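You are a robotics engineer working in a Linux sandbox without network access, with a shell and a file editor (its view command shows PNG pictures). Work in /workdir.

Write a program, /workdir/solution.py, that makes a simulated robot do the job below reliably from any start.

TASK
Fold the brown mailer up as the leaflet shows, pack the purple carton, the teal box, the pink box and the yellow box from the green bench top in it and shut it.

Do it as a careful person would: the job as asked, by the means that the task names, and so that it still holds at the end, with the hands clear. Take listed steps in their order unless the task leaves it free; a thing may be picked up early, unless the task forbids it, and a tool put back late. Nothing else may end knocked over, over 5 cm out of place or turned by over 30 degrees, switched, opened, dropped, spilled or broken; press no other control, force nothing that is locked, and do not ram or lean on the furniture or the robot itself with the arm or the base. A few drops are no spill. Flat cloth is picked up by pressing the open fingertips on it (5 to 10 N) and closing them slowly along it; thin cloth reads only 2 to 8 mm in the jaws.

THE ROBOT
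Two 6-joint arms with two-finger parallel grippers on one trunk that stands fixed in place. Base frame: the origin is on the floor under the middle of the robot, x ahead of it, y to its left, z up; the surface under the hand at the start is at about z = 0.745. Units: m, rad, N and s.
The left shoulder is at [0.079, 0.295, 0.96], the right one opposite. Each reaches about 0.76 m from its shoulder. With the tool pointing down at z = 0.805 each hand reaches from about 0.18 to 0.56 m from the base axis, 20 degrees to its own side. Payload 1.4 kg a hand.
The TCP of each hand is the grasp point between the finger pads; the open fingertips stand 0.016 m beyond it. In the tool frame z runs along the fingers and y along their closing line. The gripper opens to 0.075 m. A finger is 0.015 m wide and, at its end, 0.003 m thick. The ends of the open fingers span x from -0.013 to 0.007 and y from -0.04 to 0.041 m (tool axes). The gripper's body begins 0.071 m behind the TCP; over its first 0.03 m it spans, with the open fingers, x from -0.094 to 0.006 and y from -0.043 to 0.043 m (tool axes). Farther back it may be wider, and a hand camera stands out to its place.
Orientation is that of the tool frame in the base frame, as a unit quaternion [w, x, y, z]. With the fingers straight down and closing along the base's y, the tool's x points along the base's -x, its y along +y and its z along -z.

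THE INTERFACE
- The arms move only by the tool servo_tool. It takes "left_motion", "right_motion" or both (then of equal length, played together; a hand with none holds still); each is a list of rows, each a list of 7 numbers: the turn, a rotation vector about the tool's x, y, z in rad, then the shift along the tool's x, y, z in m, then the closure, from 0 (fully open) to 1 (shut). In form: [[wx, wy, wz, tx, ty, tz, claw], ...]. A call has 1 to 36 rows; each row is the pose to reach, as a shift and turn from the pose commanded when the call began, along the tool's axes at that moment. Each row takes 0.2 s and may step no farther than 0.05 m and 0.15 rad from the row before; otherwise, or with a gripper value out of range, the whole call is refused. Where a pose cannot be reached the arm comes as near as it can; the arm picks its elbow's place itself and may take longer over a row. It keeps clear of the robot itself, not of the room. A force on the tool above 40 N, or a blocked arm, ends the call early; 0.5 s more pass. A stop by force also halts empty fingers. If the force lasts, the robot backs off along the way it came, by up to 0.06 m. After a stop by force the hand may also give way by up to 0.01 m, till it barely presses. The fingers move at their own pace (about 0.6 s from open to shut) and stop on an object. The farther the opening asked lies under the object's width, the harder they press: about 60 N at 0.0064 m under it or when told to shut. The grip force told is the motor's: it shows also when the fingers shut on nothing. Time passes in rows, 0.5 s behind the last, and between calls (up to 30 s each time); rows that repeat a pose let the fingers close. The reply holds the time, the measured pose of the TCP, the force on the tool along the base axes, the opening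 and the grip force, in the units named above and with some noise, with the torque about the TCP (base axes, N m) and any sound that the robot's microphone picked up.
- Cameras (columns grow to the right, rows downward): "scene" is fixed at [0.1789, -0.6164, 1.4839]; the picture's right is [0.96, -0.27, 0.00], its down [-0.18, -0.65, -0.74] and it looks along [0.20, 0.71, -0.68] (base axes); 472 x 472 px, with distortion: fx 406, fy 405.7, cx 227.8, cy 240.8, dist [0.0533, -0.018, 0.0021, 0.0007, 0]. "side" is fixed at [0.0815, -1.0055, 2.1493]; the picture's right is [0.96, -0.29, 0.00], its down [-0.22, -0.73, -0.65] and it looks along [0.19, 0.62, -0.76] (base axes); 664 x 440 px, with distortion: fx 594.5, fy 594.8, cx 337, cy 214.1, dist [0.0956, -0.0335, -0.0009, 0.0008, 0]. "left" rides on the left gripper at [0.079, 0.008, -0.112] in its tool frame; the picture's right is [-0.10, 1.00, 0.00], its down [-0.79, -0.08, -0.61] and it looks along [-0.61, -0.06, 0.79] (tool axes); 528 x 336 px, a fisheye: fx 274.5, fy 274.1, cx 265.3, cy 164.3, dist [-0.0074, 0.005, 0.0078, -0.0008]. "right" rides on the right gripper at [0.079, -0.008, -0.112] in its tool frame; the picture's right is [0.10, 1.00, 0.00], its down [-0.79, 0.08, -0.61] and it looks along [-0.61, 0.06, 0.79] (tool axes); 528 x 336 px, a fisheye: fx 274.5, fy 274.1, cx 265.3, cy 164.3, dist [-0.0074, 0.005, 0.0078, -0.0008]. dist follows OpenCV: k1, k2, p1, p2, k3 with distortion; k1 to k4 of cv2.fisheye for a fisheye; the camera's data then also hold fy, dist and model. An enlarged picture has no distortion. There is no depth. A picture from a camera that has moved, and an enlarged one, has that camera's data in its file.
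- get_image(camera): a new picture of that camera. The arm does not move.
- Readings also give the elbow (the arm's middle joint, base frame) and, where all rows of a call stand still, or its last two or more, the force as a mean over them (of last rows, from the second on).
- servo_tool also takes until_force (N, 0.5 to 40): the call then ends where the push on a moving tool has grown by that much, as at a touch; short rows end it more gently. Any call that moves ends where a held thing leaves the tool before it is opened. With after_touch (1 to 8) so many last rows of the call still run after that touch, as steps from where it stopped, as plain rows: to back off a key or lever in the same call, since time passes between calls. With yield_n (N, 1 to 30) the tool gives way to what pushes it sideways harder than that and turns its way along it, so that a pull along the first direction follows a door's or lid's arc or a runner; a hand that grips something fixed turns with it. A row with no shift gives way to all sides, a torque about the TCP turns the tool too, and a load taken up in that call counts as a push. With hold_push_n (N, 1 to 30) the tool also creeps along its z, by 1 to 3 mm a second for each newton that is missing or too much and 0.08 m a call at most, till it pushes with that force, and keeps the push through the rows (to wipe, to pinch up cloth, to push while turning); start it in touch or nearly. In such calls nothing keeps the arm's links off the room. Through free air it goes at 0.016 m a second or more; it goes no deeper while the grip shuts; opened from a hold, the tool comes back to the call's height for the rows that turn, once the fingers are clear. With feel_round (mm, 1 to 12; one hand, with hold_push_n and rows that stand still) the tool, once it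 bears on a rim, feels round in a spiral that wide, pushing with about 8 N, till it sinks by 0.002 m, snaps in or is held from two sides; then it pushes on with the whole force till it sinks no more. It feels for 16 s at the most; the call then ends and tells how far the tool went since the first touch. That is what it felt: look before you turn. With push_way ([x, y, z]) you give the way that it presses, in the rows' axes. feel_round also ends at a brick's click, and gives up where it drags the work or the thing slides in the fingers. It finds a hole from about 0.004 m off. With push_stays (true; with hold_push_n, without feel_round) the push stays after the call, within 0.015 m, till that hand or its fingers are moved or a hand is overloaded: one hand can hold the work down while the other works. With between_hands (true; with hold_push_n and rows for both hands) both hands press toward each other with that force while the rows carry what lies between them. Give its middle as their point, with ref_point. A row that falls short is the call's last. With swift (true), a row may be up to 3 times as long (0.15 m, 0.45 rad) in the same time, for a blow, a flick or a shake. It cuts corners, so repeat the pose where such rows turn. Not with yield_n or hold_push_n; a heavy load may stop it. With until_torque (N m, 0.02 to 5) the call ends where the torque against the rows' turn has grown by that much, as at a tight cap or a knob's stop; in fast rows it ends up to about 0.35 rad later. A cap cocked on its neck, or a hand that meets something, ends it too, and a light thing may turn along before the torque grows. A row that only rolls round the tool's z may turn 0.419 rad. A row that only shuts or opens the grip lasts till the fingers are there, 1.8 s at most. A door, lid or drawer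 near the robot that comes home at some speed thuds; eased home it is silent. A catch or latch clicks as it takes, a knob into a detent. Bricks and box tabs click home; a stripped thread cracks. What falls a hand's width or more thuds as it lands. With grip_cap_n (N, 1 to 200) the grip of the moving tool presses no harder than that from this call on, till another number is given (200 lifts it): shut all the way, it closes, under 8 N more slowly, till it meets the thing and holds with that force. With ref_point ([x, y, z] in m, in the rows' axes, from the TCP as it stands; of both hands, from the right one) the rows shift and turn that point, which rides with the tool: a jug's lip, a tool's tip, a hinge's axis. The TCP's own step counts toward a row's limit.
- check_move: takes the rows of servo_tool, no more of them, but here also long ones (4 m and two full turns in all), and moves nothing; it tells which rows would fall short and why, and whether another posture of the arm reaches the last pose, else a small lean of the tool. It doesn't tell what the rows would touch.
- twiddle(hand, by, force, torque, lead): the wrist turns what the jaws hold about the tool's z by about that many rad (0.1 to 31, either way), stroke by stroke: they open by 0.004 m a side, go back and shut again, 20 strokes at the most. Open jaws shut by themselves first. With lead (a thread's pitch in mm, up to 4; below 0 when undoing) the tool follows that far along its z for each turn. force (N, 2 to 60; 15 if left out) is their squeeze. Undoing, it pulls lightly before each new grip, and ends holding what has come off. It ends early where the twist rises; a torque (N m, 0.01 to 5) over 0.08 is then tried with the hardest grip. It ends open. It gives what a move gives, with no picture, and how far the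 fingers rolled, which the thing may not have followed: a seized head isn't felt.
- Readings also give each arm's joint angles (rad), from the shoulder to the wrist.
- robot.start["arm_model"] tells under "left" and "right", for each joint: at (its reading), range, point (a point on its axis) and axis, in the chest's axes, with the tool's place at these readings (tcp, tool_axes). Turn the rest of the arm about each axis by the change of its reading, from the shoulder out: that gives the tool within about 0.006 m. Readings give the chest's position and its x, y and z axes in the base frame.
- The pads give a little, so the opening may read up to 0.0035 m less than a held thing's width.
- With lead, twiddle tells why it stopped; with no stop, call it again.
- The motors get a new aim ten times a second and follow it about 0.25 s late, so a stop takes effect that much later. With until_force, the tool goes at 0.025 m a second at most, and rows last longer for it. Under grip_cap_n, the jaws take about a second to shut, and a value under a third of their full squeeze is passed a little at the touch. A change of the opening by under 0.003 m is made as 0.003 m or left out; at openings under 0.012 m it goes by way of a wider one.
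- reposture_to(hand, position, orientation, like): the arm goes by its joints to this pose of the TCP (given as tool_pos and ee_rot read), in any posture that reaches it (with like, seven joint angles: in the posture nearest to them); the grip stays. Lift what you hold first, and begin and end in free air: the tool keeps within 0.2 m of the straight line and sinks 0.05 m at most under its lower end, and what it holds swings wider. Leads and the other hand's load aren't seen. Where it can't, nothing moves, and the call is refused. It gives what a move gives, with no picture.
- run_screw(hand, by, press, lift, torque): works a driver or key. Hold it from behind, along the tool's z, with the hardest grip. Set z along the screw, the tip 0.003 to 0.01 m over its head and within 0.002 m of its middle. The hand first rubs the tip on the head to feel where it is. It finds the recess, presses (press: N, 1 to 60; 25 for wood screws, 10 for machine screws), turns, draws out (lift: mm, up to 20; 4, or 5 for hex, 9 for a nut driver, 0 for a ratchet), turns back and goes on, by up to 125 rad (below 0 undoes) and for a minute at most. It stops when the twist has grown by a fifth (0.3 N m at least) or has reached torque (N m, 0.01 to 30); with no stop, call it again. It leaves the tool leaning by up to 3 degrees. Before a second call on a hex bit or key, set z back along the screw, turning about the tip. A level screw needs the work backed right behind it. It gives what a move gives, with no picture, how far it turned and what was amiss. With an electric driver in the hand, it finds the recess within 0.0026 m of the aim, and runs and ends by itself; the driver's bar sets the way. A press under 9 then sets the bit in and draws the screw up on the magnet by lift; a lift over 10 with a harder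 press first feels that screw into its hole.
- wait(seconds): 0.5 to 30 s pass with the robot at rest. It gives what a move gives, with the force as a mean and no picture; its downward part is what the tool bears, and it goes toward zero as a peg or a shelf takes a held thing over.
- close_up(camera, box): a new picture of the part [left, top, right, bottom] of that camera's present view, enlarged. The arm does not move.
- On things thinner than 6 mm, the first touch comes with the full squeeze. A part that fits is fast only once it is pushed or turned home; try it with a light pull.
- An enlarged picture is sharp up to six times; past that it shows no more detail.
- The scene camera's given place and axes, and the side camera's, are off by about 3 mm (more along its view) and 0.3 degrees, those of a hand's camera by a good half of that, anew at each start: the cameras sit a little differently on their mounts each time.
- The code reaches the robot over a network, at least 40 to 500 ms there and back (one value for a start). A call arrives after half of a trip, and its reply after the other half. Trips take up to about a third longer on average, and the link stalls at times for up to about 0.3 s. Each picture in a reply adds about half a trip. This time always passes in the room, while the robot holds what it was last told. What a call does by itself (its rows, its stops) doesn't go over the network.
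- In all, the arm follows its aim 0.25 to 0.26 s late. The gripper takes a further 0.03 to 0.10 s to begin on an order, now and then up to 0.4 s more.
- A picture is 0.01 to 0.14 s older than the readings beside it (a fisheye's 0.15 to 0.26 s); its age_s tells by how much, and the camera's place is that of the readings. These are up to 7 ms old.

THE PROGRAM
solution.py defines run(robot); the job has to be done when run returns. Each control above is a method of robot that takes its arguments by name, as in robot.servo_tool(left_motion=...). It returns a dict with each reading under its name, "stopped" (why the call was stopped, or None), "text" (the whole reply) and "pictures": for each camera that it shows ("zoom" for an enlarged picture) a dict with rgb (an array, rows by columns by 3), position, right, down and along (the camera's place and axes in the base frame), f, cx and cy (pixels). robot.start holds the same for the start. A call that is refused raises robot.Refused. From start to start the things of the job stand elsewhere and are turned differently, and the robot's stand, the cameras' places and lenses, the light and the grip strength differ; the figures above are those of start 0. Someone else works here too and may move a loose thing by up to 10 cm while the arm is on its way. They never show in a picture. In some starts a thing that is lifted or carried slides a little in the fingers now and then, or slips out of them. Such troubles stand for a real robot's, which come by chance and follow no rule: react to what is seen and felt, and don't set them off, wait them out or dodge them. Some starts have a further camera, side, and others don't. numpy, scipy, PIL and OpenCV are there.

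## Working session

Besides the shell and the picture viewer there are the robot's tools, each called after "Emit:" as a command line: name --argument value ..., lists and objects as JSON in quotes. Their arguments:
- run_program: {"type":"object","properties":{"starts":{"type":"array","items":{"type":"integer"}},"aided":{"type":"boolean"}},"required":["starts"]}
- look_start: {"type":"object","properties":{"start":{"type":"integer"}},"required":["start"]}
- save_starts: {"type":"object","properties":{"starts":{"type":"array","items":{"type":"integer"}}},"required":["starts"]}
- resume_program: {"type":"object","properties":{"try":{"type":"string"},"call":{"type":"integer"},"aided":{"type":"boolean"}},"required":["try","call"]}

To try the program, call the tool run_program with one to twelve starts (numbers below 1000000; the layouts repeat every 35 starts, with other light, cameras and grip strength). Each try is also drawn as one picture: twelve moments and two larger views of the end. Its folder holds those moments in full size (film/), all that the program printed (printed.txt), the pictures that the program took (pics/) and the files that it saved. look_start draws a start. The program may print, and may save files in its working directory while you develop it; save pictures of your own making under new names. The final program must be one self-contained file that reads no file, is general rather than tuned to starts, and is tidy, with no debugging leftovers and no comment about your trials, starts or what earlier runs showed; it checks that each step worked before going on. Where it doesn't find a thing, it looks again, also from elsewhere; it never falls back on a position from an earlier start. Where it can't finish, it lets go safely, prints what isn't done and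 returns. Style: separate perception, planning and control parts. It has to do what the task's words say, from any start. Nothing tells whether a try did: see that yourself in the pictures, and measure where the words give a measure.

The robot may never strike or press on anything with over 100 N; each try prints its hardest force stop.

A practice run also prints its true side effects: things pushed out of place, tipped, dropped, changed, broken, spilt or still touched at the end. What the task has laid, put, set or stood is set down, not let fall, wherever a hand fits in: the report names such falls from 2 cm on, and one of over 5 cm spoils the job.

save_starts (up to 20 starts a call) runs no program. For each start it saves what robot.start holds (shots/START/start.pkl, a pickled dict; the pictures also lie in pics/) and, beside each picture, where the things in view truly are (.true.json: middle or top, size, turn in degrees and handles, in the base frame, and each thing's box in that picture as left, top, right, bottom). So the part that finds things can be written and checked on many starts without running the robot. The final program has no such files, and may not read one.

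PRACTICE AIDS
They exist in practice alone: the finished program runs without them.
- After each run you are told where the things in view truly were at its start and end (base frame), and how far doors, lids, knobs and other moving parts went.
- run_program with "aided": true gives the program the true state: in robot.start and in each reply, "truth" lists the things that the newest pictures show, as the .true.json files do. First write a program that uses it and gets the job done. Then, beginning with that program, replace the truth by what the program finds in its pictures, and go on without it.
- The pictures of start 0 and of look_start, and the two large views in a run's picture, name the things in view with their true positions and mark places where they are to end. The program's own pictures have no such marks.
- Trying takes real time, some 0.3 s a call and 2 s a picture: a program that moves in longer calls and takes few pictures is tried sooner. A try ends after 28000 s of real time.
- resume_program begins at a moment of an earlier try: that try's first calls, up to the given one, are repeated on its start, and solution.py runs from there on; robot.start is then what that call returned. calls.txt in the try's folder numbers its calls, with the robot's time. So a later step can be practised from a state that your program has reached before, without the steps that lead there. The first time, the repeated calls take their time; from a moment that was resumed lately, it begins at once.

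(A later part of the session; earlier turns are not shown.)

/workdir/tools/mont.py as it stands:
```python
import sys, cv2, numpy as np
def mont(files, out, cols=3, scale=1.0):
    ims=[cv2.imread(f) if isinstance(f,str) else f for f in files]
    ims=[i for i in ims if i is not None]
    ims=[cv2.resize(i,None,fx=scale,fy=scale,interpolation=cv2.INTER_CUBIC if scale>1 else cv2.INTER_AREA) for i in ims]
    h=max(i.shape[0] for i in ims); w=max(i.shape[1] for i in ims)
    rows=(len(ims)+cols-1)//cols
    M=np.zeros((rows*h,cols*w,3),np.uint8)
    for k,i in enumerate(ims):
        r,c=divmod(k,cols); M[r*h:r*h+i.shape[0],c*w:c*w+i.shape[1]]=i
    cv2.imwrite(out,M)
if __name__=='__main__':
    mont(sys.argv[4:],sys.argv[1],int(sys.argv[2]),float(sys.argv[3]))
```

Emit:
run_program --starts '[3]' --aided true

```text
start 3: the program ran to its end; ended at 12 s after 8 calls; force stops 0; side effects: none; picture: runs/004_start3/film.png
truly, at the start (base frame, m): brown mailer middle [0.394, 0.023, 0.747], turned -117.0 degrees; purple carton middle [0.569, -0.24, 0.759], turned -8.0 degrees; brown mailer inside top [0.398, 0.021, 0.748], turned -117.0 degrees; teal box middle [0.413, -0.21, 0.753], turned 132.0 degrees; pink box middle [0.443, 0.436, 0.753], turned -49.0 degrees; yellow box middle [0.601, 0.157, 0.753], turned -161.0 degrees; brown mailer right front ear middle [0.258, -0.044, 0.747], turned to -0.0 degrees (shut 90.0, open 0.0); brown mailer right outer wall middle [0.334, -0.095, 0.746], turned to -0.0 degrees (shut 90.0, open 0.0); brown mailer right wall top middle [0.318, -0.128, 0.746], turned to 0.0 degrees (shut 90.0, open 0.0); brown mailer right inner wall middle [0.301, -0.161, 0.746], turned to 0.0 degrees (shut 90.0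, open 0.0); brown mailer front wall middle [0.311, 0.065, 0.747], turned to 0.0 degrees (shut 90.0, open 0.0); brown mailer left front ear middle [0.367, 0.173, 0.747], turned to -0.0 degrees (shut 90.0, open 0.0); brown mailer right back ear middle [0.421, -0.126, 0.746], turned to 0.0 degrees (shut 90.0, open 0.0); brown mailer left outer wall middle [0.454, 0.142, 0.747], turned to -0.0 degrees (shut 90.0, open 0.0); brown mailer back wall middle [0.477, -0.019, 0.747], turned to 0.0 degrees (shut 90.0, open 0.0); brown mailer left wall top middle [0.471, 0.175, 0.747], turned to -0.0 degrees (shut 90.0, open 0.0)
truly, at the end (base frame, m): brown mailer middle [0.394, 0.023, 0.747], turned -117.0 degrees; purple carton middle [0.569, -0.24, 0.759], turned -8.0 degrees; brown mailer inside top [0.398, 0.021, 0.748], turned -117.0 degrees; teal box middle [0.413, -0.21, 0.753], turned 132.0 degrees; pink box middle [0.443, 0.436, 0.753], turned -49.0 degrees; yellow box middle [0.601, 0.157, 0.753], turned -161.0 degrees; brown mailer left front ear middle [0.367, 0.173, 0.747], turned to -0.0 degrees (shut 90.0, open 0.0); brown mailer right front ear middle [0.258, -0.044, 0.747], turned to -0.0 degrees (shut 90.0, open 0.0); brown mailer front wall middle [0.311, 0.065, 0.747], turned to 0.0 degrees (shut 90.0, open 0.0); brown mailer right outer wall middle [0.334, -0.095, 0.746], turned to -0.0 degrees (shut 90.0, open 0.0); brown mailer right wall top middle [0.318, -0.128, 0.746], turned to 0.0 degrees (shut 90.0, open 0.0); brown mailer right inner wall middle [0.301, -0.161, 0.746], turned to 0.0 degrees (shut 90.0, open 0.0); brown mailer left outer wall middle [0.454, 0.142, 0.747], turned to -0.0 degrees (shut 90.0, open 0.0); brown mailer left wall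 top middle [0.471, 0.175, 0.747], turned to -0.0 degrees (shut 90.0, open 0.0); brown mailer right back ear middle [0.421, -0.126, 0.746], turned to 0.0 degrees (shut 90.0, open 0.0); brown mailer left inner wall middle [0.487, 0.208, 0.747], turned to -0.0 degrees (shut 90.0, open 0.0)
truly, parts that move: brown mailer right front ear turns from 90 (shut) to 0 (open) degrees: -0 at the start, -0 to -0 on the way, -0 at the end; brown mailer right outer wall turns from 90 (shut) to 0 (open) degrees: -0 at the start, -0 to -0 on the way, -0 at the end; brown mailer right wall top turns from 90 (shut) to 0 (open) degrees: 0 at the start, 0 to 0 on the way, 0 at the end; brown mailer right inner wall turns from 90 (shut) to 0 (open) degrees: 0 at the start, 0 to 0 on the way, 0 at the end; brown mailer front wall turns from 90 (shut) to 0 (open) degrees: 0 at the start, 0 to 0 on the way, 0 at the end; brown mailer left front ear turns from 90 (shut) to 0 (open) degrees: -0 at the start, -0 to -0 on the way, -0 at the end; brown mailer right back ear turns from 90 (shut) to 0 (open) degrees: 0 at the start, 0 to 0 on the way, 0 at the end; brown mailer left outer wall turns from 90 (shut) to 0 (open) degrees: -0 at the start, -0 to -0 on the way, -0 at the end
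'truth', 'pictures']) every row is in reach
1.535569190979004 dict_keys(['stopped', 'text', 't', 'left_tool_pos', 'left_ee_rot', 'left_wrist_force', 'left_mean force', 'left_wrist_torque', 'left_grip_width', 'left_grip_force', 'left_joint angles', 'left_elbow', 'right_tool_pos', 'right_ee_rot', 'right_wrist_force', 'right_mean force', 'right_wrist_torque', 'right_grip_width', 'right_grip_force', 'right_joint angles', 'right_elbow', 'chest position', 'chest axes', 'truth', 'pictures']) t: 11.9
left_tool_pos: [0.2822, 0.1815, 0.9637]
left_ee_rot: [0.004, 0.005, 1.0, 0.002]
left_wrist_force: [1.4, -1.0, 1.3]
left_mean force: [1.82, -0.47, 2.0]
left_wrist_torque: [0.02, 0.06, -0.04]
left_grip_width: 0.0
left_grip_force: 38.1
left_joint angles: [0.424, 0.07, 0.0, 1.815, 1.25, 1.58, 0.414]
left_elbow: [0.0951, 0.2841, 1.2232]
right_tool_pos: [0.27, -0.0655, 0.9863]
right_ee_rot: [0.017, -0.005, 1.0, 0.008]
right_wrist_force: [0.0, 0.4, 0.1]
right_mean force: [-0.3, -0.17, -0.17]
right_wrist_torque: [0.01, -0.01, 0.01]
right_grip_width: 0.0751
right_grip_force: 0.1
right_joint angles: [0.752, 0.251, 0.0, 1.511, 1.344, 1.581, 0.742]
right_elbow: [0.1229, -0.2409, 1.216]
chest position: [-0.0, 0.0, 0.96]
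chest axes: [[1.0, 0.0, 0.0], [0.0, 1.0, 0.0], [0.0, 0.0, 1.0]]
['brown mailer', 'purple carton', 'brown mailer inside', 'teal box', 'pink box', 'yellow box', 'brown mailer left front ear', 'brown mailer right front ear', 'brown mailer front wall', 'brown mailer right outer wall', 'brown mailer right wall top', 'brown mailer right inner wall', 'brown mailer left outer wall', 'brown mailer left wall top', 'brown mailer right back ear', 'brown mailer left inner wall']
['brown mailer', 'purple carton', 'brown mailer inside', 'teal box', 'pink box', 'yellow box', 'brown mailer left front ear', 'brown mailer right front ear', 'brown mailer front wall', 'brown mailer right outer wall', 'brown mailer right wall top', 'brown mailer right inner wall', 'brown mailer left outer wall', 'brown mailer left wall top', 'brown mailer right back ear', 'brown mailer left inner wall']
['brown mailer', 'purple carton', 'brown mailer inside', 'teal box', 'pink box', 'yellow box', 'brown mailer left front ear', 'brown mailer right front ear', 'brown mailer front wall', 'brown mailer right outer wall', 'brown mailer right wall top', 'brown mailer right inner wall', 'brown mailer left outer wall', 'brown mailer left wall top', 'brown mailer right back ear', 'brown mailer left inner wall']
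```

```bash
cd /workdir; ls runs; cat runs/*4_start3/printed.txt; ls runs/*4_start3/pics
```

```text
003_start3
004_start3
/workdir/runs/004_start3 ['.link', 'solution.py', 'printed.txt', 'pics'] 2
1.7404365539550781 dict_keys(['stopped', 'text', 't', 'left_tool_pos', 'left_ee_rot', 'left_wrist_force', 'left_wrist_torque', 'left_grip_width', 'left_grip_force', 'left_joint angles', 'left_elbow', 'right_tool_pos', 'right_ee_rot', 'right_wrist_force', 'right_wrist_torque', 'right_grip_width', 'right_grip_force', 'right_joint angles', 'right_elbow', "left joints allow a turn about the tool's z of", 'chest position', 'chest axes', 'truth', 'pictures']) t: 1.6
left_tool_pos: [0.2808, 0.182, 0.9649]
left_ee_rot: [0.002, 0.006, 1.0, 0.003]
left_wrist_force: [2.2, -1.5, 2.6]
left_wrist_torque: [0.03, 0.08, -0.03]
left_grip_width: 0.0751
left_grip_force: 0.0
left_joint angles: [0.426, 0.07, 0.0, 1.813, 1.258, 1.58, 0.414]
left_elbow: [0.0951, 0.2841, 1.2232]
right_tool_pos: [0.27, -0.0655, 0.9863]
right_ee_rot: [0.017, -0.005, 1.0, 0.008]
right_wrist_force: [0.0, -0.4, -0.4]
right_wrist_torque: [0.0, 0.04, 0.02]
right_grip_width: 0.0751
right_grip_force: 0.0
right_joint angles: [0.752, 0.251, 0.0, 1.511, 1.344, 1.581, 0.742]
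right_elbow: [0.1229, -0.2409, 1.216]
left joints allow a turn about the tool's z of: [2.618, -1.571]
chest position: [-0.0, 0.0, 0.96]
chest axes: [[1.0, 0.0, 0.0], [0.0, 1.0, 0.0], [0.0, 0.0, 1.0]] []
7.4089202880859375 t: 9.8
left_tool_pos: [0.2823, 0.1815, 0.9638]
left_ee_rot: [0.004, 0.005, 1.0, 0.002]
left_wrist_force: [1.7, -0.6, 1.9]
left_mean force: [1.83, -0.83, 2.23]
left_wrist_torque: [0.08, 0.08, 0.02]
left_grip_width: 0.0
left_grip_force: 38.4
left_joint angles: [0.424, 0.07, 0.0, 1.815, 1.25, 1.58, 0.414]
left_elbow: [0.0951, 0.2841, 1.2232]
right_tool_pos: [0.27, -0.0655, 0.9863]
right_ee_rot: [0.017, -0.005, 1.0, 0.008]
right_wrist_force: [-0.4, 0.7, 0.0]
right_mean force: [-0.05, -0.09, -0.13]
right_wrist_torque: [0.04, 0.0, -0.02]
right_grip_width: 0.0751
right_grip_force: 0.0
right_joint angles: [0.752, 0.251, 0.0, 1.511, 1.344, 1.581, 0.742]
right_elbow: [0.1229, -0.2409, 1.216]
left joints allow a turn about the tool's z of: [2.618, -1.571]
right joints allow a turn about the tool's z of: [1.222, -2.967]
chest position: [-0.0, 0.0, 0.96]
chest axes: [[1.0, 0.0, 0.0], [0.0, 1.0, 0.0], [0.0, 0.0, 1.0]] []
2.219590663909912 dict_keys(['stopped', 'text', 'taken', 'truth', 'pictures']) taken ['left']
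1.2201693058013916 dict_keys(['stopped', 'text', '1.74 times; it has an f, cx and cy of its own', 'truth', 'pictures']) 1.74 times; it has an f, cx and cy of its own ['zoom'] {'position': array([0.2027, 0.1891, 1.076 ]), 'right': array([0.1069, 0.9943, 0.0074]), 'down': array([ 0.7803, -0.0886,  0.619 ]), 'along': array([ 0.6161, -0.0604, -0.7854]), 'f': 477.7, 'cx': 266.9, 'cy': 222.1, 'age_s': 0.238} (528, 528, 3)
0.35256242752075195 dict_keys(['stopped', 'text', 'every row is in reach', 'truth', 'pictures']) every row is in reach
1.535569190979004 dict_keys(['stopped', 'text', 't', 'left_tool_pos', 'left_ee_rot', 'left_wrist_force', 'left_mean force', 'left_wrist_torque', 'left_grip_width', 'left_grip_force', 'left_joint angles', 'left_elbow', 'right_tool_pos', 'right_ee_rot', 'right_wrist_force', 'right_mean force', 'right_wrist_torque', 'right_grip_width', 'right_grip_force', 'right_joint angles', 'right_elbow', 'chest position', 'chest axes', 'truth', 'pictures']) t: 11.9
left_tool_pos: [0.2822, 0.1815, 0.9637]
left_ee_rot: [0.004, 0.005, 1.0, 0.002]
left_wrist_force: [1.4, -1.0, 1.3]
left_mean force: [1.82, -0.47, 2.0]
left_wrist_torque: [0.02, 0.06, -0.04]
left_grip_width: 0.0
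left_grip_force: 38.1
left_joint angles: [0.424, 0.07, 0.0, 1.815, 1.25, 1.58, 0.414]
left_elbow: [0.0951, 0.2841, 1.2232]
right_tool_pos: [0.27, -0.0655, 0.9863]
right_ee_rot: [0.017, -0.005, 1.0, 0.008]
right_wrist_force: [0.0, 0.4, 0.1]
right_mean force: [-0.3, -0.17, -0.17]
right_wrist_torque: [0.01, -0.01, 0.01]
right_grip_width: 0.0751
right_grip_force: 0.1
right_joint angles: [0.752, 0.251, 0.0, 1.511, 1.344, 1.581, 0.742]
right_elbow: [0.1229, -0.2409, 1.216]
chest position: [-0.0, 0.0, 0.96]
chest axes: [[1.0, 0.0, 0.0], [0.0, 1.0, 0.0], [0.0, 0.0, 1.0]]
['brown mailer', 'purple carton', 'brown mailer inside', 'teal box', 'pink box', 'yellow box', 'brown mailer left front ear', 'brown mailer right front ear', 'brown mailer front wall', 'brown mailer right outer wall', 'brown mailer right wall top', 'brown mailer right inner wall', 'brown mailer left outer wall', 'brown mailer left wall top', 'brown mailer right back ear', 'brown mailer left inner wall']
['brown mailer', 'purple carton', 'brown mailer inside', 'teal box', 'pink box', 'yellow box', 'brown mailer left front ear', 'brown mailer right front ear', 'brown mailer front wall', 'brown mailer right outer wall', 'brown mailer right wall top', 'brown mailer right inner wall', 'brown mailer left outer wall', 'brown mailer left wall top', 'brown mailer right back ear', 'brown mailer left inner wall']
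['brown mailer', 'purple carton', 'brown mailer inside', 'teal box', 'pink box', 'yellow box', 'brown mailer left front ear', 'brown mailer right front ear', 'brown mailer front wall', 'brown mailer right outer wall', 'brown mailer right wall top', 'brown mailer right inner wall', 'brown mailer left outer wall', 'brown mailer left wall top', 'brown mailer right back ear', 'brown mailer left inner wall']
000_left.json
000_left.png
000_right.json
000_right.png
000_scene.json
000_scene.png
000_side.json
000_side.png
004_left.json
004_left.png
005_zoom.json
005_zoom.png
008_zoom.json
008_zoom.png
009_zoom.json
009_zoom.png
```

```bash
cd /workdir; python3 tools/mont.py v/a.png 3 1.2 runs/004_start3/pics/{000_left,004_left,005_zoom,008_zoom,009_zoom,000_side}.png; python3 -c "
import pickle,numpy as np
np.set_printoptions(precision=4,suppress=True)
from scipy.spatial.transform import Rotation as Ro
for s in (0,1,2,3):
  st=pickle.load(open(f'shots/{s}/start.pkl','rb'))
  for h in ('left','right'):
    m=st['arm_model'][h]
    P=np.array(m['point']);A=np.array(m['axis']);q=np.array(m['at']);t=np.array(m['tcp']);R=np.array(m['tool_axes']).T
    # go to zero config
    for i in range(6,-1,-1):
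        pass
    for i in range(7):
        if i==2: continue
        Q=Ro.from_rotvec(-q[i]*A[i]/np.linalg.norm(A[i])).as_matrix()
        P[i+1:]=(P[i+1:]-P[i])@Q.T+P[i];A[i+1:]=A[i+1:]@Q.T;t=Q@(t-P[i])+P[i];R=Q@R
    if s==0: print(h,P,A,t,R,sep='\n')
    c=st['pictures'][h]; w=st[h+'_ee_rot']; Rt=Ro.from_quat([*w[1:],w[0]]).as_matrix()
    print(Rt.T@(c['position']-st[h+'_tool_pos']),Rt.T@c['right'],Rt.T@c['along'],c['f'],c['cx'],c['cy'])
"
```

```text
left
[[ 0.06    0.3    -0.0409]
 [ 0.08    0.3     0.    ]
 [ 0.08    0.3     0.    ]
 [ 0.08    0.3     0.264 ]
 [ 0.02    0.3     0.509 ]
 [-0.0194  0.3     0.5829]
 [ 0.0201  0.2647  0.5829]]
[[ 0.      0.     -1.    ]
 [ 0.      1.      0.    ]
 [ 0.      0.      0.    ]
 [ 0.      1.      0.    ]
 [ 0.      1.      0.    ]
 [-1.      0.     -0.    ]
 [ 0.      1.     -0.0001]]
[0.064  0.1337 0.5829]
[[ 1.     -0.0001 -0.    ]
 [-0.      0.     -1.    ]
 [-0.      1.0001  0.0001]]
[ 0.0789  0.008  -0.1128] [-0.0951  0.9954 -0.0007] [-0.6092 -0.0576  0.7909] 274.5 265.3 164.3
right
[[ 0.06   -0.3    -0.0409]
 [ 0.0799 -0.3     0.    ]
 [ 0.0799 -0.3     0.    ]
 [ 0.0799 -0.3     0.264 ]
 [ 0.02   -0.3     0.5091]
 [-0.0196 -0.3     0.5831]
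 [ 0.0199 -0.2647  0.5832]]
[[ 0.      0.      1.    ]
 [-0.0001  1.      0.    ]
 [ 0.      0.      0.    ]
 [-0.0001  1.      0.    ]
 [-0.0001  1.     -0.    ]
 [ 1.      0.0002  0.    ]
 [-0.0002  1.      0.    ]]
[ 0.0639 -0.1337  0.5832]
[[ 1.     -0.0001 -0.0002]
 [ 0.0002 -0.      1.    ]
 [-0.     -1.      0.    ]]
[ 0.0794 -0.0072 -0.1124] [ 0.098   0.9952 -0.0012] [-0.6089  0.0609  0.7909] 274.5 265.3 164.3
[ 0.0794  0.0077 -0.1128] [-0.0986  0.9952  0.0001] [-0.6088 -0.0603  0.7909] 274.5 265.3 164.3
[ 0.0791 -0.0082 -0.1123] [0.0963 0.9953 0.    ] [-0.6089  0.0589  0.791 ] 274.5 265.3 164.3
[ 0.0793  0.0078 -0.113 ] [-0.0962  0.9954 -0.0013] [-0.609  -0.0578  0.7912] 274.5 265.3 164.3
[ 0.0801 -0.0079 -0.1122] [ 0.0987  0.9951 -0.0008] [-0.6095  0.0611  0.7905] 274.5 265.3 164.3
[ 0.0787  0.008  -0.113 ] [-0.097   0.9952  0.    ] [-0.61   -0.0595  0.7902] 274.5 265.3 164.3
[ 0.0777 -0.0076 -0.1122] [ 0.0988  0.9951 -0.0012] [-0.6085  0.0613  0.7913] 274.5 265.3 164.3
```

View /workdir/v/a.png

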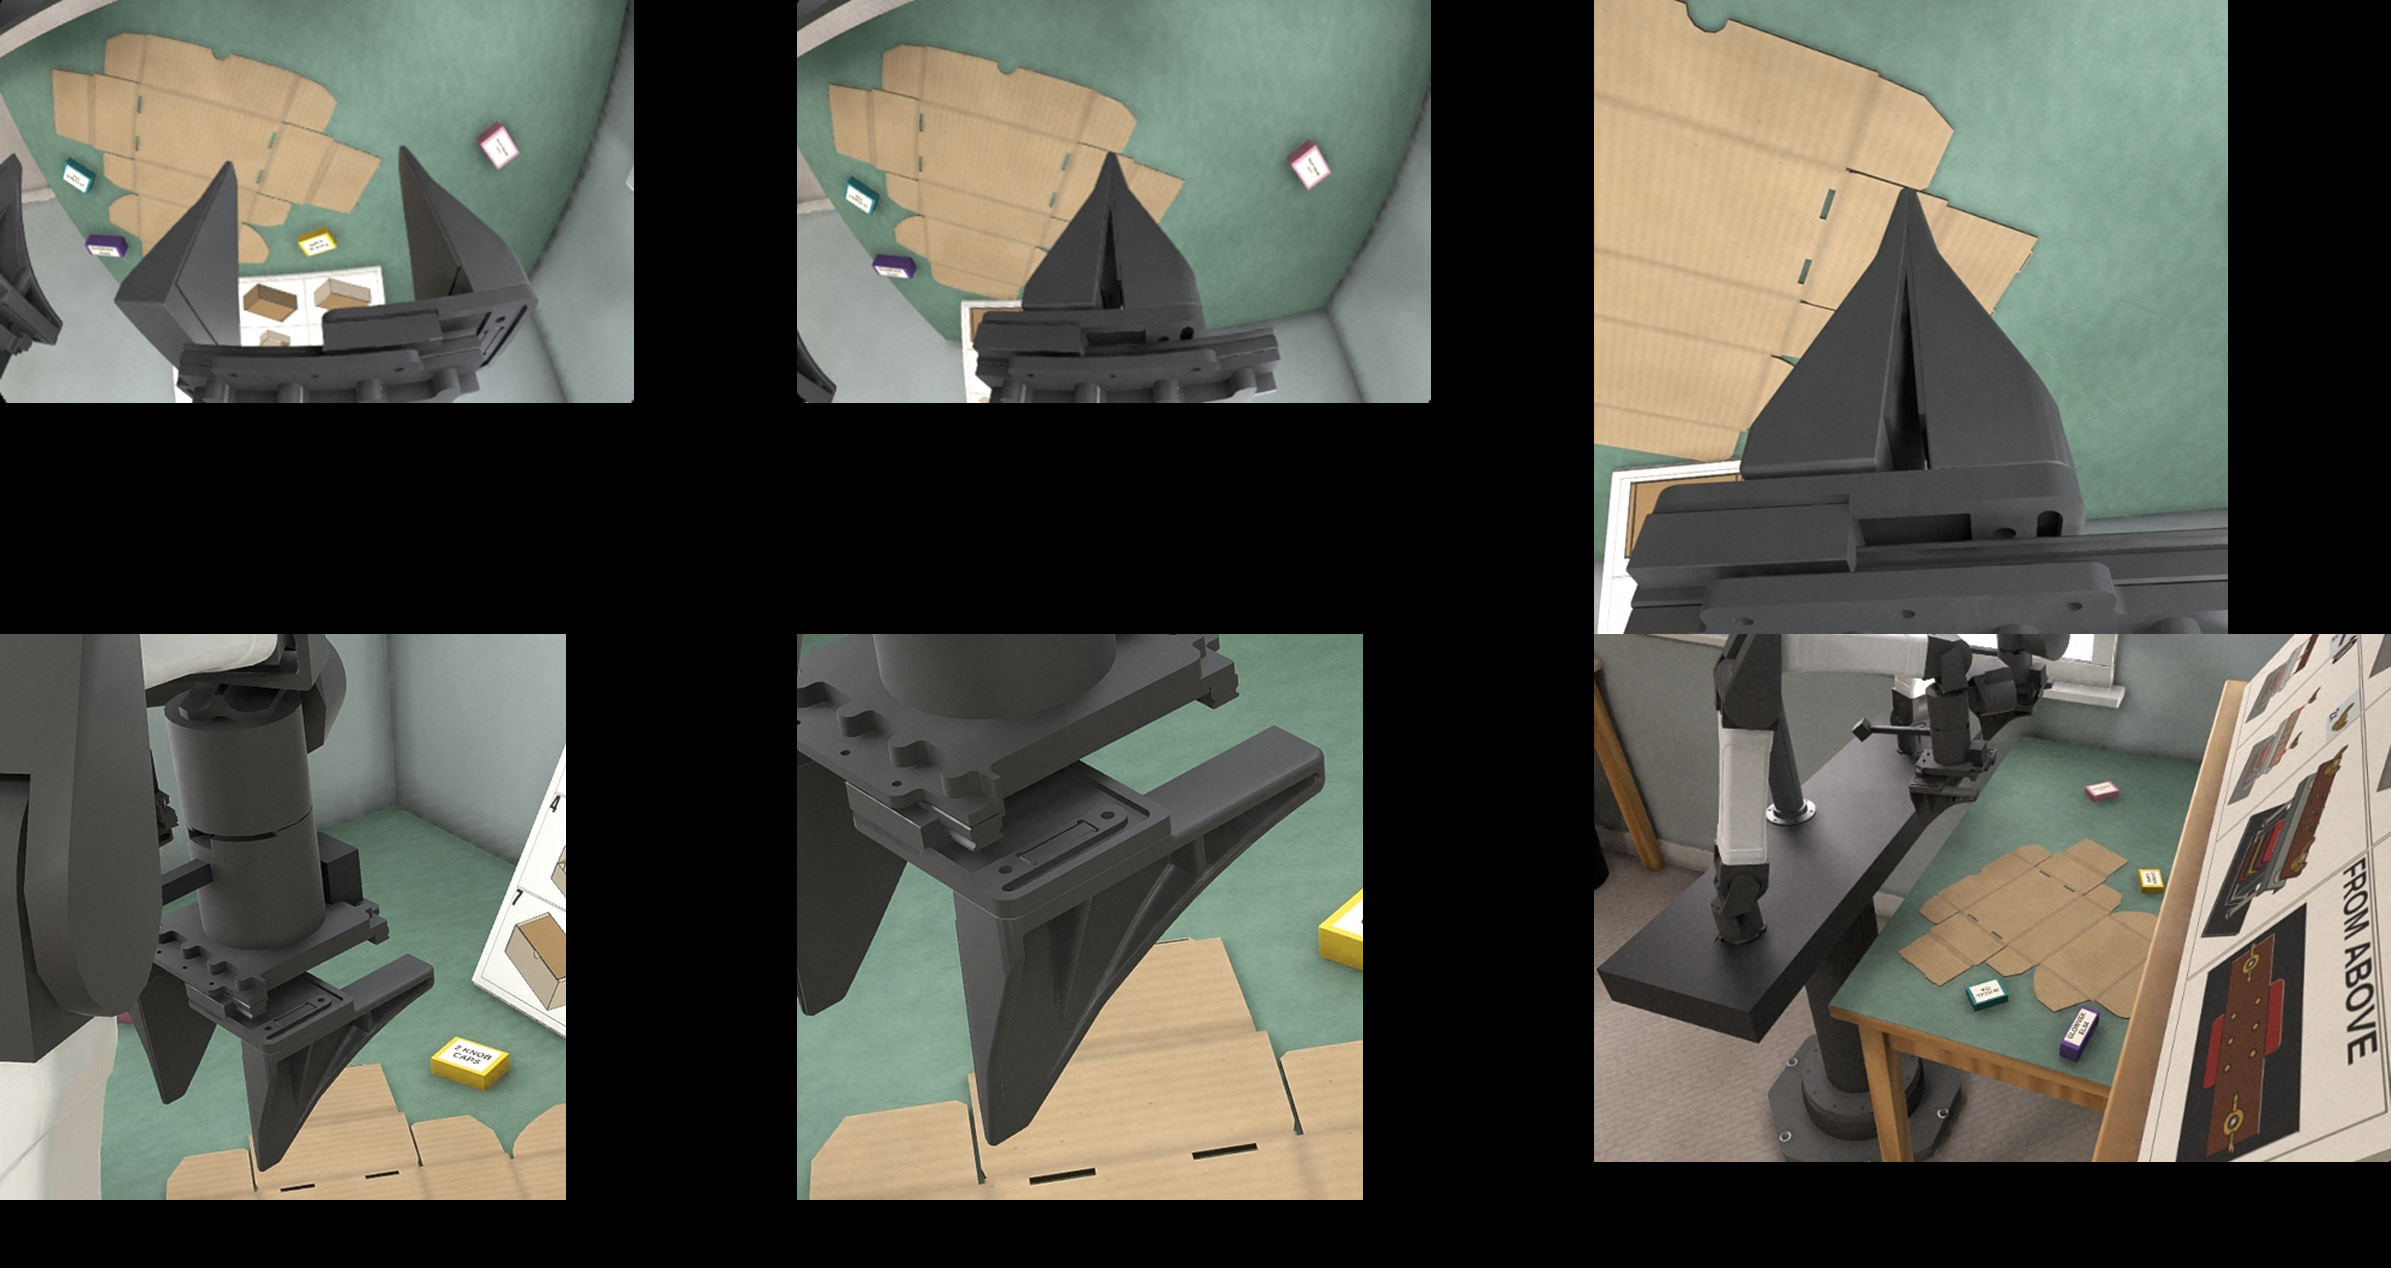

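```bash
cd /workdir; mkdir -p dev; cat > dev/base.py <<'E'
import numpy as np, cv2, json, pickle, time
from scipy.spatial.transform import Rotation as Ro
np.set_printoptions(precision=4,suppress=True,linewidth=160)
def unit(v):
    v=np.asarray(v,float); return v/np.linalg.norm(v)
def rot(v): return Ro.from_rotvec(v).as_matrix()
def rvec(R): return Ro.from_matrix(R).as_rotvec()
def pose(R=np.eye(3),p=(0,0,0)):
    T=np.eye(4);T[:3,:3]=R;T[:3,3]=p;return T
def inv(T): return pose(T[:3,:3].T,-T[:3,:3].T@T[:3,3])
def tf(T,P): return np.asarray(P,float)@T[:3,:3].T+T[:3,3]
def flat(x,y,yaw,z=0.745): return pose(rot([0,0,yaw]),[x,y,z])
def frame(z,x):
    z=unit(z);x=np.asarray(x,float);x=unit(x-z*(x@z));return np.c_[x,np.cross(z,x),z]
def read_pose(r,h):
    w=r[h+'_ee_rot'];return pose(Ro.from_quat([*w[1:],w[0]]).as_matrix(),r[h+'_tool_pos'])
def interp(A,B,s):
    return pose(A[:3,:3]@rot(s*rvec(A[:3,:3].T@B[:3,:3])),A[:3,3]*(1-s)+B[:3,3]*s)
J=[0,1,3,4,5,6]
class Kin:
    def __init__(s,m,chest=(0,0,0.96)):
        s.P=np.array(m['point'])[J]+chest;s.A=np.array([unit(a) for a in np.array(m['axis'])[J]])
        s.q0=np.array(m['at'])[J];s.rng=np.array(m['range'])[J]
        u,_,v=np.linalg.svd(np.array(m['tool_axes']).T)
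        s.T0=pose(u@v,np.array(m['tcp'])+chest)
    def chain(s,q):
        T=np.eye(4);P=[];A=[]
        for i in range(6):
            P.append(T[:3,:3]@s.P[i]+T[:3,3]);A.append(T[:3,:3]@s.A[i])
            R=cv2.Rodrigues(s.A[i]*(q[i]-s.q0[i]))[0];T=T@pose(R,s.P[i]-R@s.P[i])
        return T@s.T0,np.array(P),np.array(A)
    def fk(s,q): return s.chain(q)[0]
    def jac(s,q):
        T,P,A=s.chain(q);return T,np.r_[np.cross(A,T[:3,3]-P).T,A.T]
    def ik(s,T,q,n=40):
        q=np.array(q,float);W=np.array([1,1,1,.2,.2,.2])
        for _ in range(n):
            F,Jm=s.jac(q);e=np.r_[T[:3,3]-F[:3,3],cv2.Rodrigues(T[:3,:3]@F[:3,:3].T)[0].ravel()]*W
            if np.linalg.norm(e)<2e-5:break
            Jm=Jm*W[:,None];d=np.linalg.solve(Jm.T@Jm+1e-4*np.eye(6),Jm.T@e)
            q=np.clip(q+d*min(1,.4/np.abs(d).max()),s.rng[:,0],s.rng[:,1])
        return q,np.linalg.norm(e)
class Cam:
    def __init__(s,p):
        s.rgb=p.get('rgb');s.f=p['f'];s.fy=p.get('fy',s.f);s.cx=p['cx'];s.cy=p['cy']
        s.dist=np.array(p.get('dist',[0]*5),float);s.model=p.get('model','radial')
        u,_,v=np.linalg.svd(np.c_[p['right'],p['down'],p['along']]);s.T=pose(u@v,p['position'])
    def proj(s,P,T=None):
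        c=tf(inv(s.T if T is None else T),P);c=np.atleast_2d(c);k=s.dist
        if s.model=='fisheye':
            r=np.hypot(c[:,0],c[:,1])+1e-12;t=np.arctan2(r,c[:,2]);t2=t*t
            d=t*(1+t2*(k[0]+t2*(k[1]+t2*(k[2]+t2*k[3]))))/r;x,y=c[:,0]*d,c[:,1]*d
        else:
            z=np.maximum(c[:,2],1e-3);a,b=c[:,0]/z,c[:,1]/z;r2=np.minimum(a*a+b*b,2);g=1+r2*(k[0]+r2*(k[1]+r2*k[4]))
            x=a*g+2*k[2]*a*b+k[3]*(r2+2*a*a);y=b*g+k[2]*(r2+2*b*b)+2*k[3]*a*b
        return np.c_[s.f*x+s.cx,s.fy*y+s.cy]
def load_cam(f):
    p=json.load(open(f.replace('.png','.json')));p['rgb']=cv2.imread(f)[:,:,::-1].copy();return Cam(p)
H=('left','right')
class Bot:
    def __init__(s,robot,state=None):
        s.r=robot;s.last=robot.start
        s.model=pickle.load(open('/workdir/shots/0/start.pkl','rb'))['arm_model']
        s.kin={h:Kin(s.model[h]) for h in H}
        s.C={h:read_pose(s.last,h) for h in H};s.g={h:(1.0 if s.last[h+'_grip_width']<0.02 else 0.0) for h in H}
        s.n=0
    def M(s,h): return read_pose(s.last,h)
    def q(s,h): return np.array(s.last[h+'_joint angles'])[J]
    def rows(s,paths,v,w):
        n=max(len(p) for p in paths.values());out={h:[] for h in paths};cur={h:(s.C[h],s.g[h]) for h in paths}
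        for i in range(n):
            nxt={}
            for h,p in paths.items():
                e=p[min(i,len(p)-1)];nxt[h]=e if isinstance(e,tuple) else (e,cur[h][1])
            k=1
            for h in paths:
                D=inv(cur[h][0])@nxt[h][0];k=max(k,int(np.ceil(max(np.linalg.norm(D[:3,3])/(v*.2),np.linalg.norm(rvec(D[:3,:3]))/(w*.2))-1e-9)))
            for j in range(1,k+1):
                for h in paths: out[h].append((interp(cur[h][0],nxt[h][0],j/k),nxt[h][1]))
            cur=nxt
        return out
    def go(s,v=0.2,w=0.7,tag='',**kw):
        paths={h:kw.pop(h) for h in H if h in kw}
        paths={h:(p if isinstance(p,list) else [p]) for h,p in paths.items()}
        R=s.rows(paths,v,w);n=len(next(iter(R.values())))
        for a in range(0,n,36):
            args={}
            for h in R:
                Ci=inv(s.C[h]);args[h+'_motion']=[[*rvec((Ci@T)[:3,:3]).tolist(),*(Ci@T)[:3,3].tolist(),float(g)] for T,g in R[h][a:a+36]]
            r=s.r.servo_tool(**args,**kw);s.last=r;s.n+=1
            for h in R:
                s.C[h],s.g[h]=R[h][min(a+36,n)-1]
            if r['stopped']:
                for h in R: s.C[h]=s.M(h)
                break
        s.log(tag,list(R))
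        return r
    def log(s,tag,hs=H):
        r=s.last
        for h in hs:
            M=s.M(h);print(f"#{s.n} t={r['t']} {tag} {h} M={M[:3,3]*1000} C-M={np.round((s.C[h]-M)[:3,3]*1000,1)} dR={np.round(np.degrees(rvec(s.C[h][:3,:3]@M[:3,:3].T)),1)} F={r[h+'_wrist_force']} w={r[h+'_grip_width']} q={np.round(s.q(h),2)}",r['stopped'] or '',[ (k,v) for k,v in r.items() if 'sound' in k or 'click' in k] or '')
    def pic(s,c):
        r=s.r.get_image(camera=c);s.n+=1;s.truth=r.get('truth');return Cam(r['pictures'][c])
    def zoom(s,c,P,rad,cam=None):
        cam=cam or s.cams[c];u=cam.proj(np.array([P]))[0];d=np.linalg.norm(cam.T[:3,3]-P);k=cam.f*rad/d
        hh,ww=cam.rgb.shape[:2];k=min(k,hh/2-1);u=np.clip(u,k,[ww-k,hh-k])
        r=s.r.close_up(camera=c,box=[int(u[0]-k),int(u[1]-k),int(u[0]+k),int(u[1]+k)]);s.n+=1;s.truth=r.get('truth');return Cam(r['pictures']['zoom'])
def start_cams(n):
    st=pickle.load(open(f'/workdir/shots/{n}/start.pkl','rb'));return {c:Cam(p) for c,p in st['pictures'].items()}
def angles(truth):
    return {t['name'].replace('brown mailer ',''):t['now'] for t in truth if 'now' in t}
def mailer(truth):
    t=[t for t in truth if t['name']=='brown mailer'][0];return t['centre'],t['yaw'],t['tilt']
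E
cat > solution.py <<'E'
import sys; sys.path.insert(0,'/workdir/dev')
from base import *
def run(robot):
    b=Bot(robot); b.cams=start_cams(13)
    P=np.array([0.42,-0.25,0.90])
    cam=b.cams['scene'].T[:3,3]
    b.go(left=pose(frame([0,0,-1],[-1,0,0]),[0.3,0.3,0.95]))
    d=unit(cam-P)
    z=unit(np.cross(d,np.cross(d,[0,0,1])))
    print(z)
    # side of the gripper facing the camera
    x=unit(np.cross(d,z)); x=x if x[0]<0 else -x
    b.go(right=pose(frame([0,0,-1],[-1,0,0]),P))
    z=np.array([0.0,-0.8,-0.6]); z=unit(z-d*(z@d))
    x=unit(np.cross(d,z)); x=x if x[0]<0 else -x
    for xx,g in ((x,1),(d,1),(d,0)):
        T=pose(frame(z,xx),P)
        print(b.kin['right'].ik(T,b.q('right')))
        b.go(right=[(T,g),T,T,T])
        b.zoom('scene',tf(T,[-0.02,0,-0.08]),0.14)
        b.zoom('scene',tf(T,[-0.02,0,-0.03]),0.07)
E
```

```text
(no output)
```

Emit:
run_program --starts '[13]' --aided true

```text
start 13: the program ran to its end; ended at 15 s after 11 calls; force stops 0; side effects: none; picture: runs/005_start13/film.png
truly, at the start (base frame, m): brown mailer middle [0.358, 0.012, 0.746], turned -88.0 degrees; purple carton middle [0.248, -0.214, 0.759], turned -167.0 degrees; brown mailer inside top [0.362, 0.012, 0.748], turned -88.0 degrees; teal box middle [0.576, -0.26, 0.753], turned 118.0 degrees; pink box middle [0.549, 0.268, 0.753], turned 174.0 degrees; yellow box middle [0.283, 0.4, 0.753], turned -53.0 degrees; brown mailer right front ear middle [0.27, -0.112, 0.746], turned to -0.0 degrees (shut 90.0, open 0.0); brown mailer right outer wall middle [0.362, -0.121, 0.746], turned to -0.0 degrees (shut 90.0, open 0.0); brown mailer right wall top middle [0.363, -0.158, 0.746], turned to 0.0 degrees (shut 90.0, open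 0.0); brown mailer front wall middle [0.266, 0.009, 0.746], turned to 0.0 degrees (shut 90.0, open 0.0); brown mailer right inner wall middle [0.364, -0.195, 0.746], turned to 0.0 degrees (shut 90.0, open 0.0); brown mailer right back ear middle [0.453, -0.107, 0.746], turned to 0.0 degrees (shut 90.0, open 0.0); brown mailer back wall middle [0.451, 0.014, 0.746], turned to -0.0 degrees (shut 90.0, open 0.0); brown mailer left front ear middle [0.263, 0.131, 0.746], turned to -0.0 degrees (shut 90.0, open 0.0); brown mailer left outer wall middle [0.355, 0.144, 0.746], turned to -0.0 degrees (shut 90.0, open 0.0); brown mailer left wall top middle [0.354, 0.182, 0.746], turned to 0.0 degrees (shut 90.0, open 0.0)
truly, at the end (base frame, m): brown mailer middle [0.358, 0.012, 0.746], turned -88.0 degrees; purple carton middle [0.248, -0.214, 0.759], turned -167.0 degrees; brown mailer inside top [0.362, 0.012, 0.748], turned -88.0 degrees; teal box middle [0.576, -0.26, 0.753], turned 118.0 degrees; pink box middle [0.549, 0.268, 0.753], turned 174.0 degrees; yellow box middle [0.283, 0.4, 0.753], turned -53.0 degrees; brown mailer right inner wall middle [0.364, -0.195, 0.746], turned to 0.0 degrees (shut 90.0, open 0.0); brown mailer right wall top middle [0.363, -0.158, 0.746], turned to 0.0 degrees (shut 90.0, open 0.0); brown mailer right outer wall middle [0.362, -0.121, 0.746], turned to -0.0 degrees (shut 90.0, open 0.0); brown mailer right back ear middle [0.453, -0.107, 0.746], turned to 0.0 degrees (shut 90.0, open 0.0); brown mailer left inner wall middle [0.353, 0.218, 0.746], turned to 0.0 degrees (shut 90.0, open 0.0); brown mailer left wall top middle [0.354, 0.182, 0.746], turned to 0.0 degrees (shut 90.0, open 0.0); brown mailer right front ear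 middle [0.27, -0.112, 0.746], turned to -0.0 degrees (shut 90.0, open 0.0); brown mailer right lid wing middle [0.546, -0.096, 0.746], turned to 0.0 degrees (shut 90.0, open 0.0); brown mailer left outer wall middle [0.355, 0.144, 0.746], turned to -0.0 degrees (shut 90.0, open 0.0); brown mailer left front ear middle [0.263, 0.131, 0.746], turned to -0.0 degrees (shut 90.0, open 0.0)
truly, parts that move: brown mailer right front ear turns from 90 (shut) to 0 (open) degrees: -0 at the start, -0 to -0 on the way, -0 at the end; brown mailer right outer wall turns from 90 (shut) to 0 (open) degrees: -0 at the start, -0 to -0 on the way, -0 at the end; brown mailer right wall top turns from 90 (shut) to 0 (open) degrees: 0 at the start, 0 to 0 on the way, 0 at the end; brown mailer front wall turns from 90 (shut) to 0 (open) degrees: 0 at the start, 0 to 0 on the way, 0 at the end; brown mailer right inner wall turns from 90 (shut) to 0 (open) degrees: 0 at the start, 0 to 0 on the way, 0 at the end; brown mailer right back ear turns from 90 (shut) to 0 (open) degrees: 0 at the start, 0 to 0 on the way, 0 at the end; brown mailer back wall turns from 90 (shut) to 0 (open) degrees: -0 at the start, -0 to -0 on the way, -0 at the end; brown mailer left front ear turns from 90 (shut) to 0 (open) degrees: -0 at the start, -0 to -0 on the way, -0 at the end
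#1 t=1.8  left M=[300.5 295.4 951. ] C-M=[-0.5  4.6 -1. ] dR=[ 0.3 -2.1 -1.3] F=[7.0, -0.4, 1.4] w=0.0751 q=[0.01 0.09 1.86 1.23 1.56 0.03]  
[-0.4136 -0.7391 -0.5317]
#2 t=3.6  right M=[ 408.1 -248.1  905. ] C-M=[11.9 -1.9 -5. ] dR=[-0.1 -1.3  1.9] F=[-7.1, -2.1, -0.7] w=0.0751 q=[0.13 0.52 1.46 1.18 1.57 0.16]  
(array([0.4313, 1.0724, 0.8404, 1.5359, 2.4609, 1.0475]), np.float64(0.10765465191274146))
#3 t=6.0  right M=[ 418.7 -250.2  898.6] C-M=[1.3 0.2 1.4] dR=[-15.  -1.  -3.] F=[-8.0, -5.8, -2.1] w=0.0 q=[0.38 0.82 1.18 1.51 2.3  0.74]  
(array([ 0.5186,  1.0663,  1.099 ,  1.5359,  2.4032, -0.4207]), np.float64(0.05293201817963921))
#6 t=10.7  right M=[ 419.7 -255.8  899. ] C-M=[0.3 5.8 1. ] dR=[-11.1  -1.3  -2.8] F=[6.2, 4.4, -0.9] w=0.0 q=[ 0.49  0.87  1.31  1.48  2.3  -0.66]  
(array([ 0.5186,  1.0663,  1.099 ,  1.5359,  2.4032, -0.4207]), np.float64(0.05293201817963975))
#9 t=13.6  right M=[ 419.7 -255.5  899. ] C-M=[0.3 5.5 1. ] dR=[-11.2  -1.4  -2.9] F=[3.7, 2.6, -0.6] w=0.0751 q=[ 0.49  0.87  1.31  1.48  2.3  -0.66]
```

```bash
cd /workdir; cat > tools/last.sh <<'E'
ls -dt /workdir/runs/*/ | head -1
E
R=$(sh tools/last.sh); cat $R/printed.txt; python3 tools/mont.py v/a.png 3 1.3 $(ls $R/pics/*zoom.png | sed -n '1p;3p;5p') $(ls $R/pics/*zoom.png | sed -n '2p;4p;6p')
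```

```text
#1 t=1.8  left M=[300.5 295.4 951. ] C-M=[-0.5  4.6 -1. ] dR=[ 0.3 -2.1 -1.3] F=[7.0, -0.4, 1.4] w=0.0751 q=[0.01 0.09 1.86 1.23 1.56 0.03]  
[-0.4136 -0.7391 -0.5317]
#2 t=3.6  right M=[ 408.1 -248.1  905. ] C-M=[11.9 -1.9 -5. ] dR=[-0.1 -1.3  1.9] F=[-7.1, -2.1, -0.7] w=0.0751 q=[0.13 0.52 1.46 1.18 1.57 0.16]  
(array([0.4313, 1.0724, 0.8404, 1.5359, 2.4609, 1.0475]), np.float64(0.10765465191274146))
#3 t=6.0  right M=[ 418.7 -250.2  898.6] C-M=[1.3 0.2 1.4] dR=[-15.  -1.  -3.] F=[-8.0, -5.8, -2.1] w=0.0 q=[0.38 0.82 1.18 1.51 2.3  0.74]  
(array([ 0.5186,  1.0663,  1.099 ,  1.5359,  2.4032, -0.4207]), np.float64(0.05293201817963921))
#6 t=10.7  right M=[ 419.7 -255.8  899. ] C-M=[0.3 5.8 1. ] dR=[-11.1  -1.3  -2.8] F=[6.2, 4.4, -0.9] w=0.0 q=[ 0.49  0.87  1.31  1.48  2.3  -0.66]  
(array([ 0.5186,  1.0663,  1.099 ,  1.5359,  2.4032, -0.4207]), np.float64(0.05293201817963975))
#9 t=13.6  right M=[ 419.7 -255.5  899. ] C-M=[0.3 5.5 1. ] dR=[-11.2  -1.4  -2.9] F=[3.7, 2.6, -0.6] w=0.0751 q=[ 0.49  0.87  1.31  1.48  2.3  -0.66]  
```

View /workdir/v/a.png

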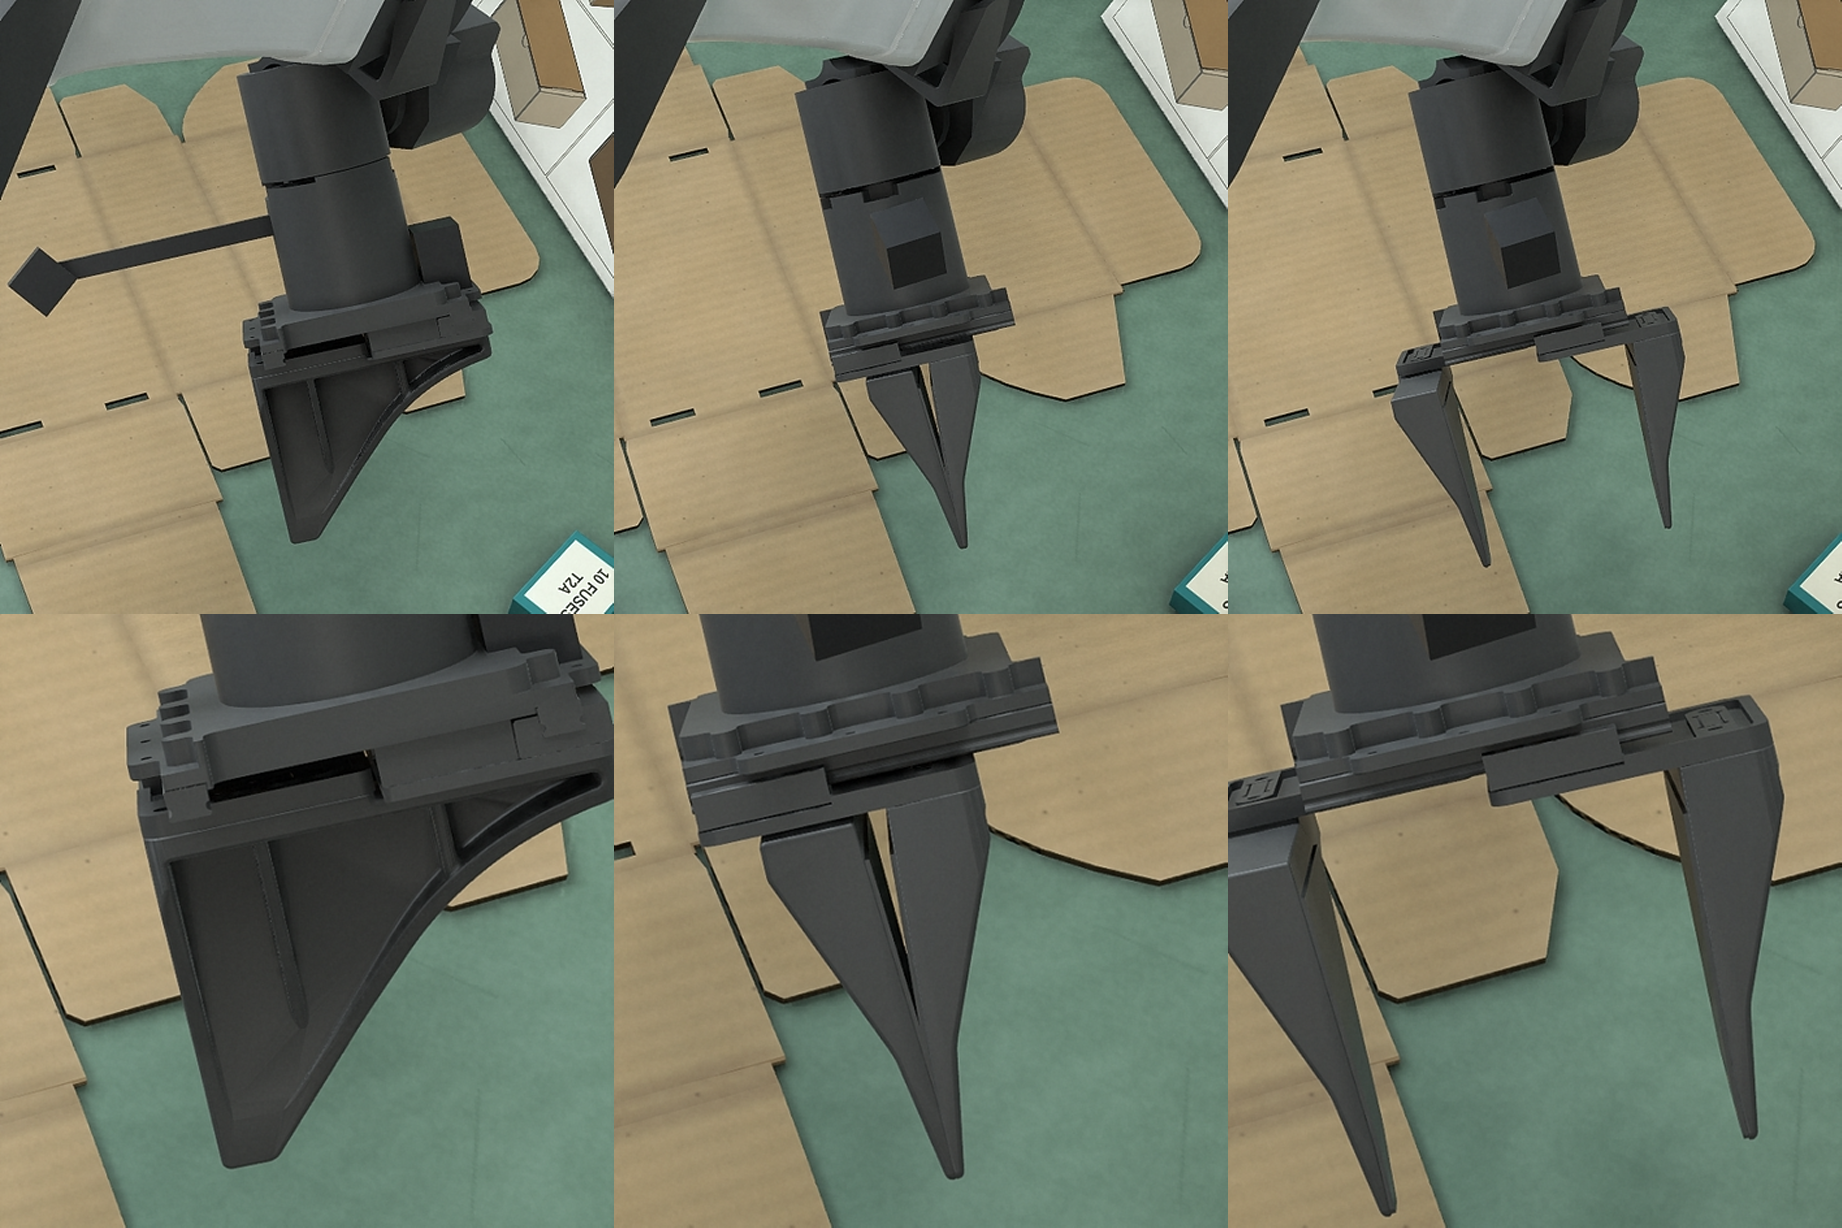

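```bash
cd /workdir; cat > solution.py <<'E'
import sys; sys.path.insert(0,'/workdir/dev')
from base import *
def run(robot):
    b=Bot(robot); b.cams=start_cams(21)
    D=frame([0,0,-1],[-1,0,0])
    b.go(left=pose(rot([0,0,.8])@D,[0.25,0.45,0.95]),right=pose(rot([0,0,-.8])@D,[0.2,-0.55,0.95]))
    c,yaw,_=mailer(robot.start['truth']); W=flat(c[0],c[1],np.radians(yaw))
    b.zoom('scene',tf(W,[0,0.08,0]),0.28)
    for p in ([0.17,0,0],[0.08,-0.07,0],[0.08,0.1,0],[0.08,0.23,0],[-0.17,0,0],[-0.08,-0.07,0],[-0.08,0.1,0],[-0.08,0.23,0]):
        b.zoom('scene',tf(W,p),0.095)
E
```

```text
(no output)
```

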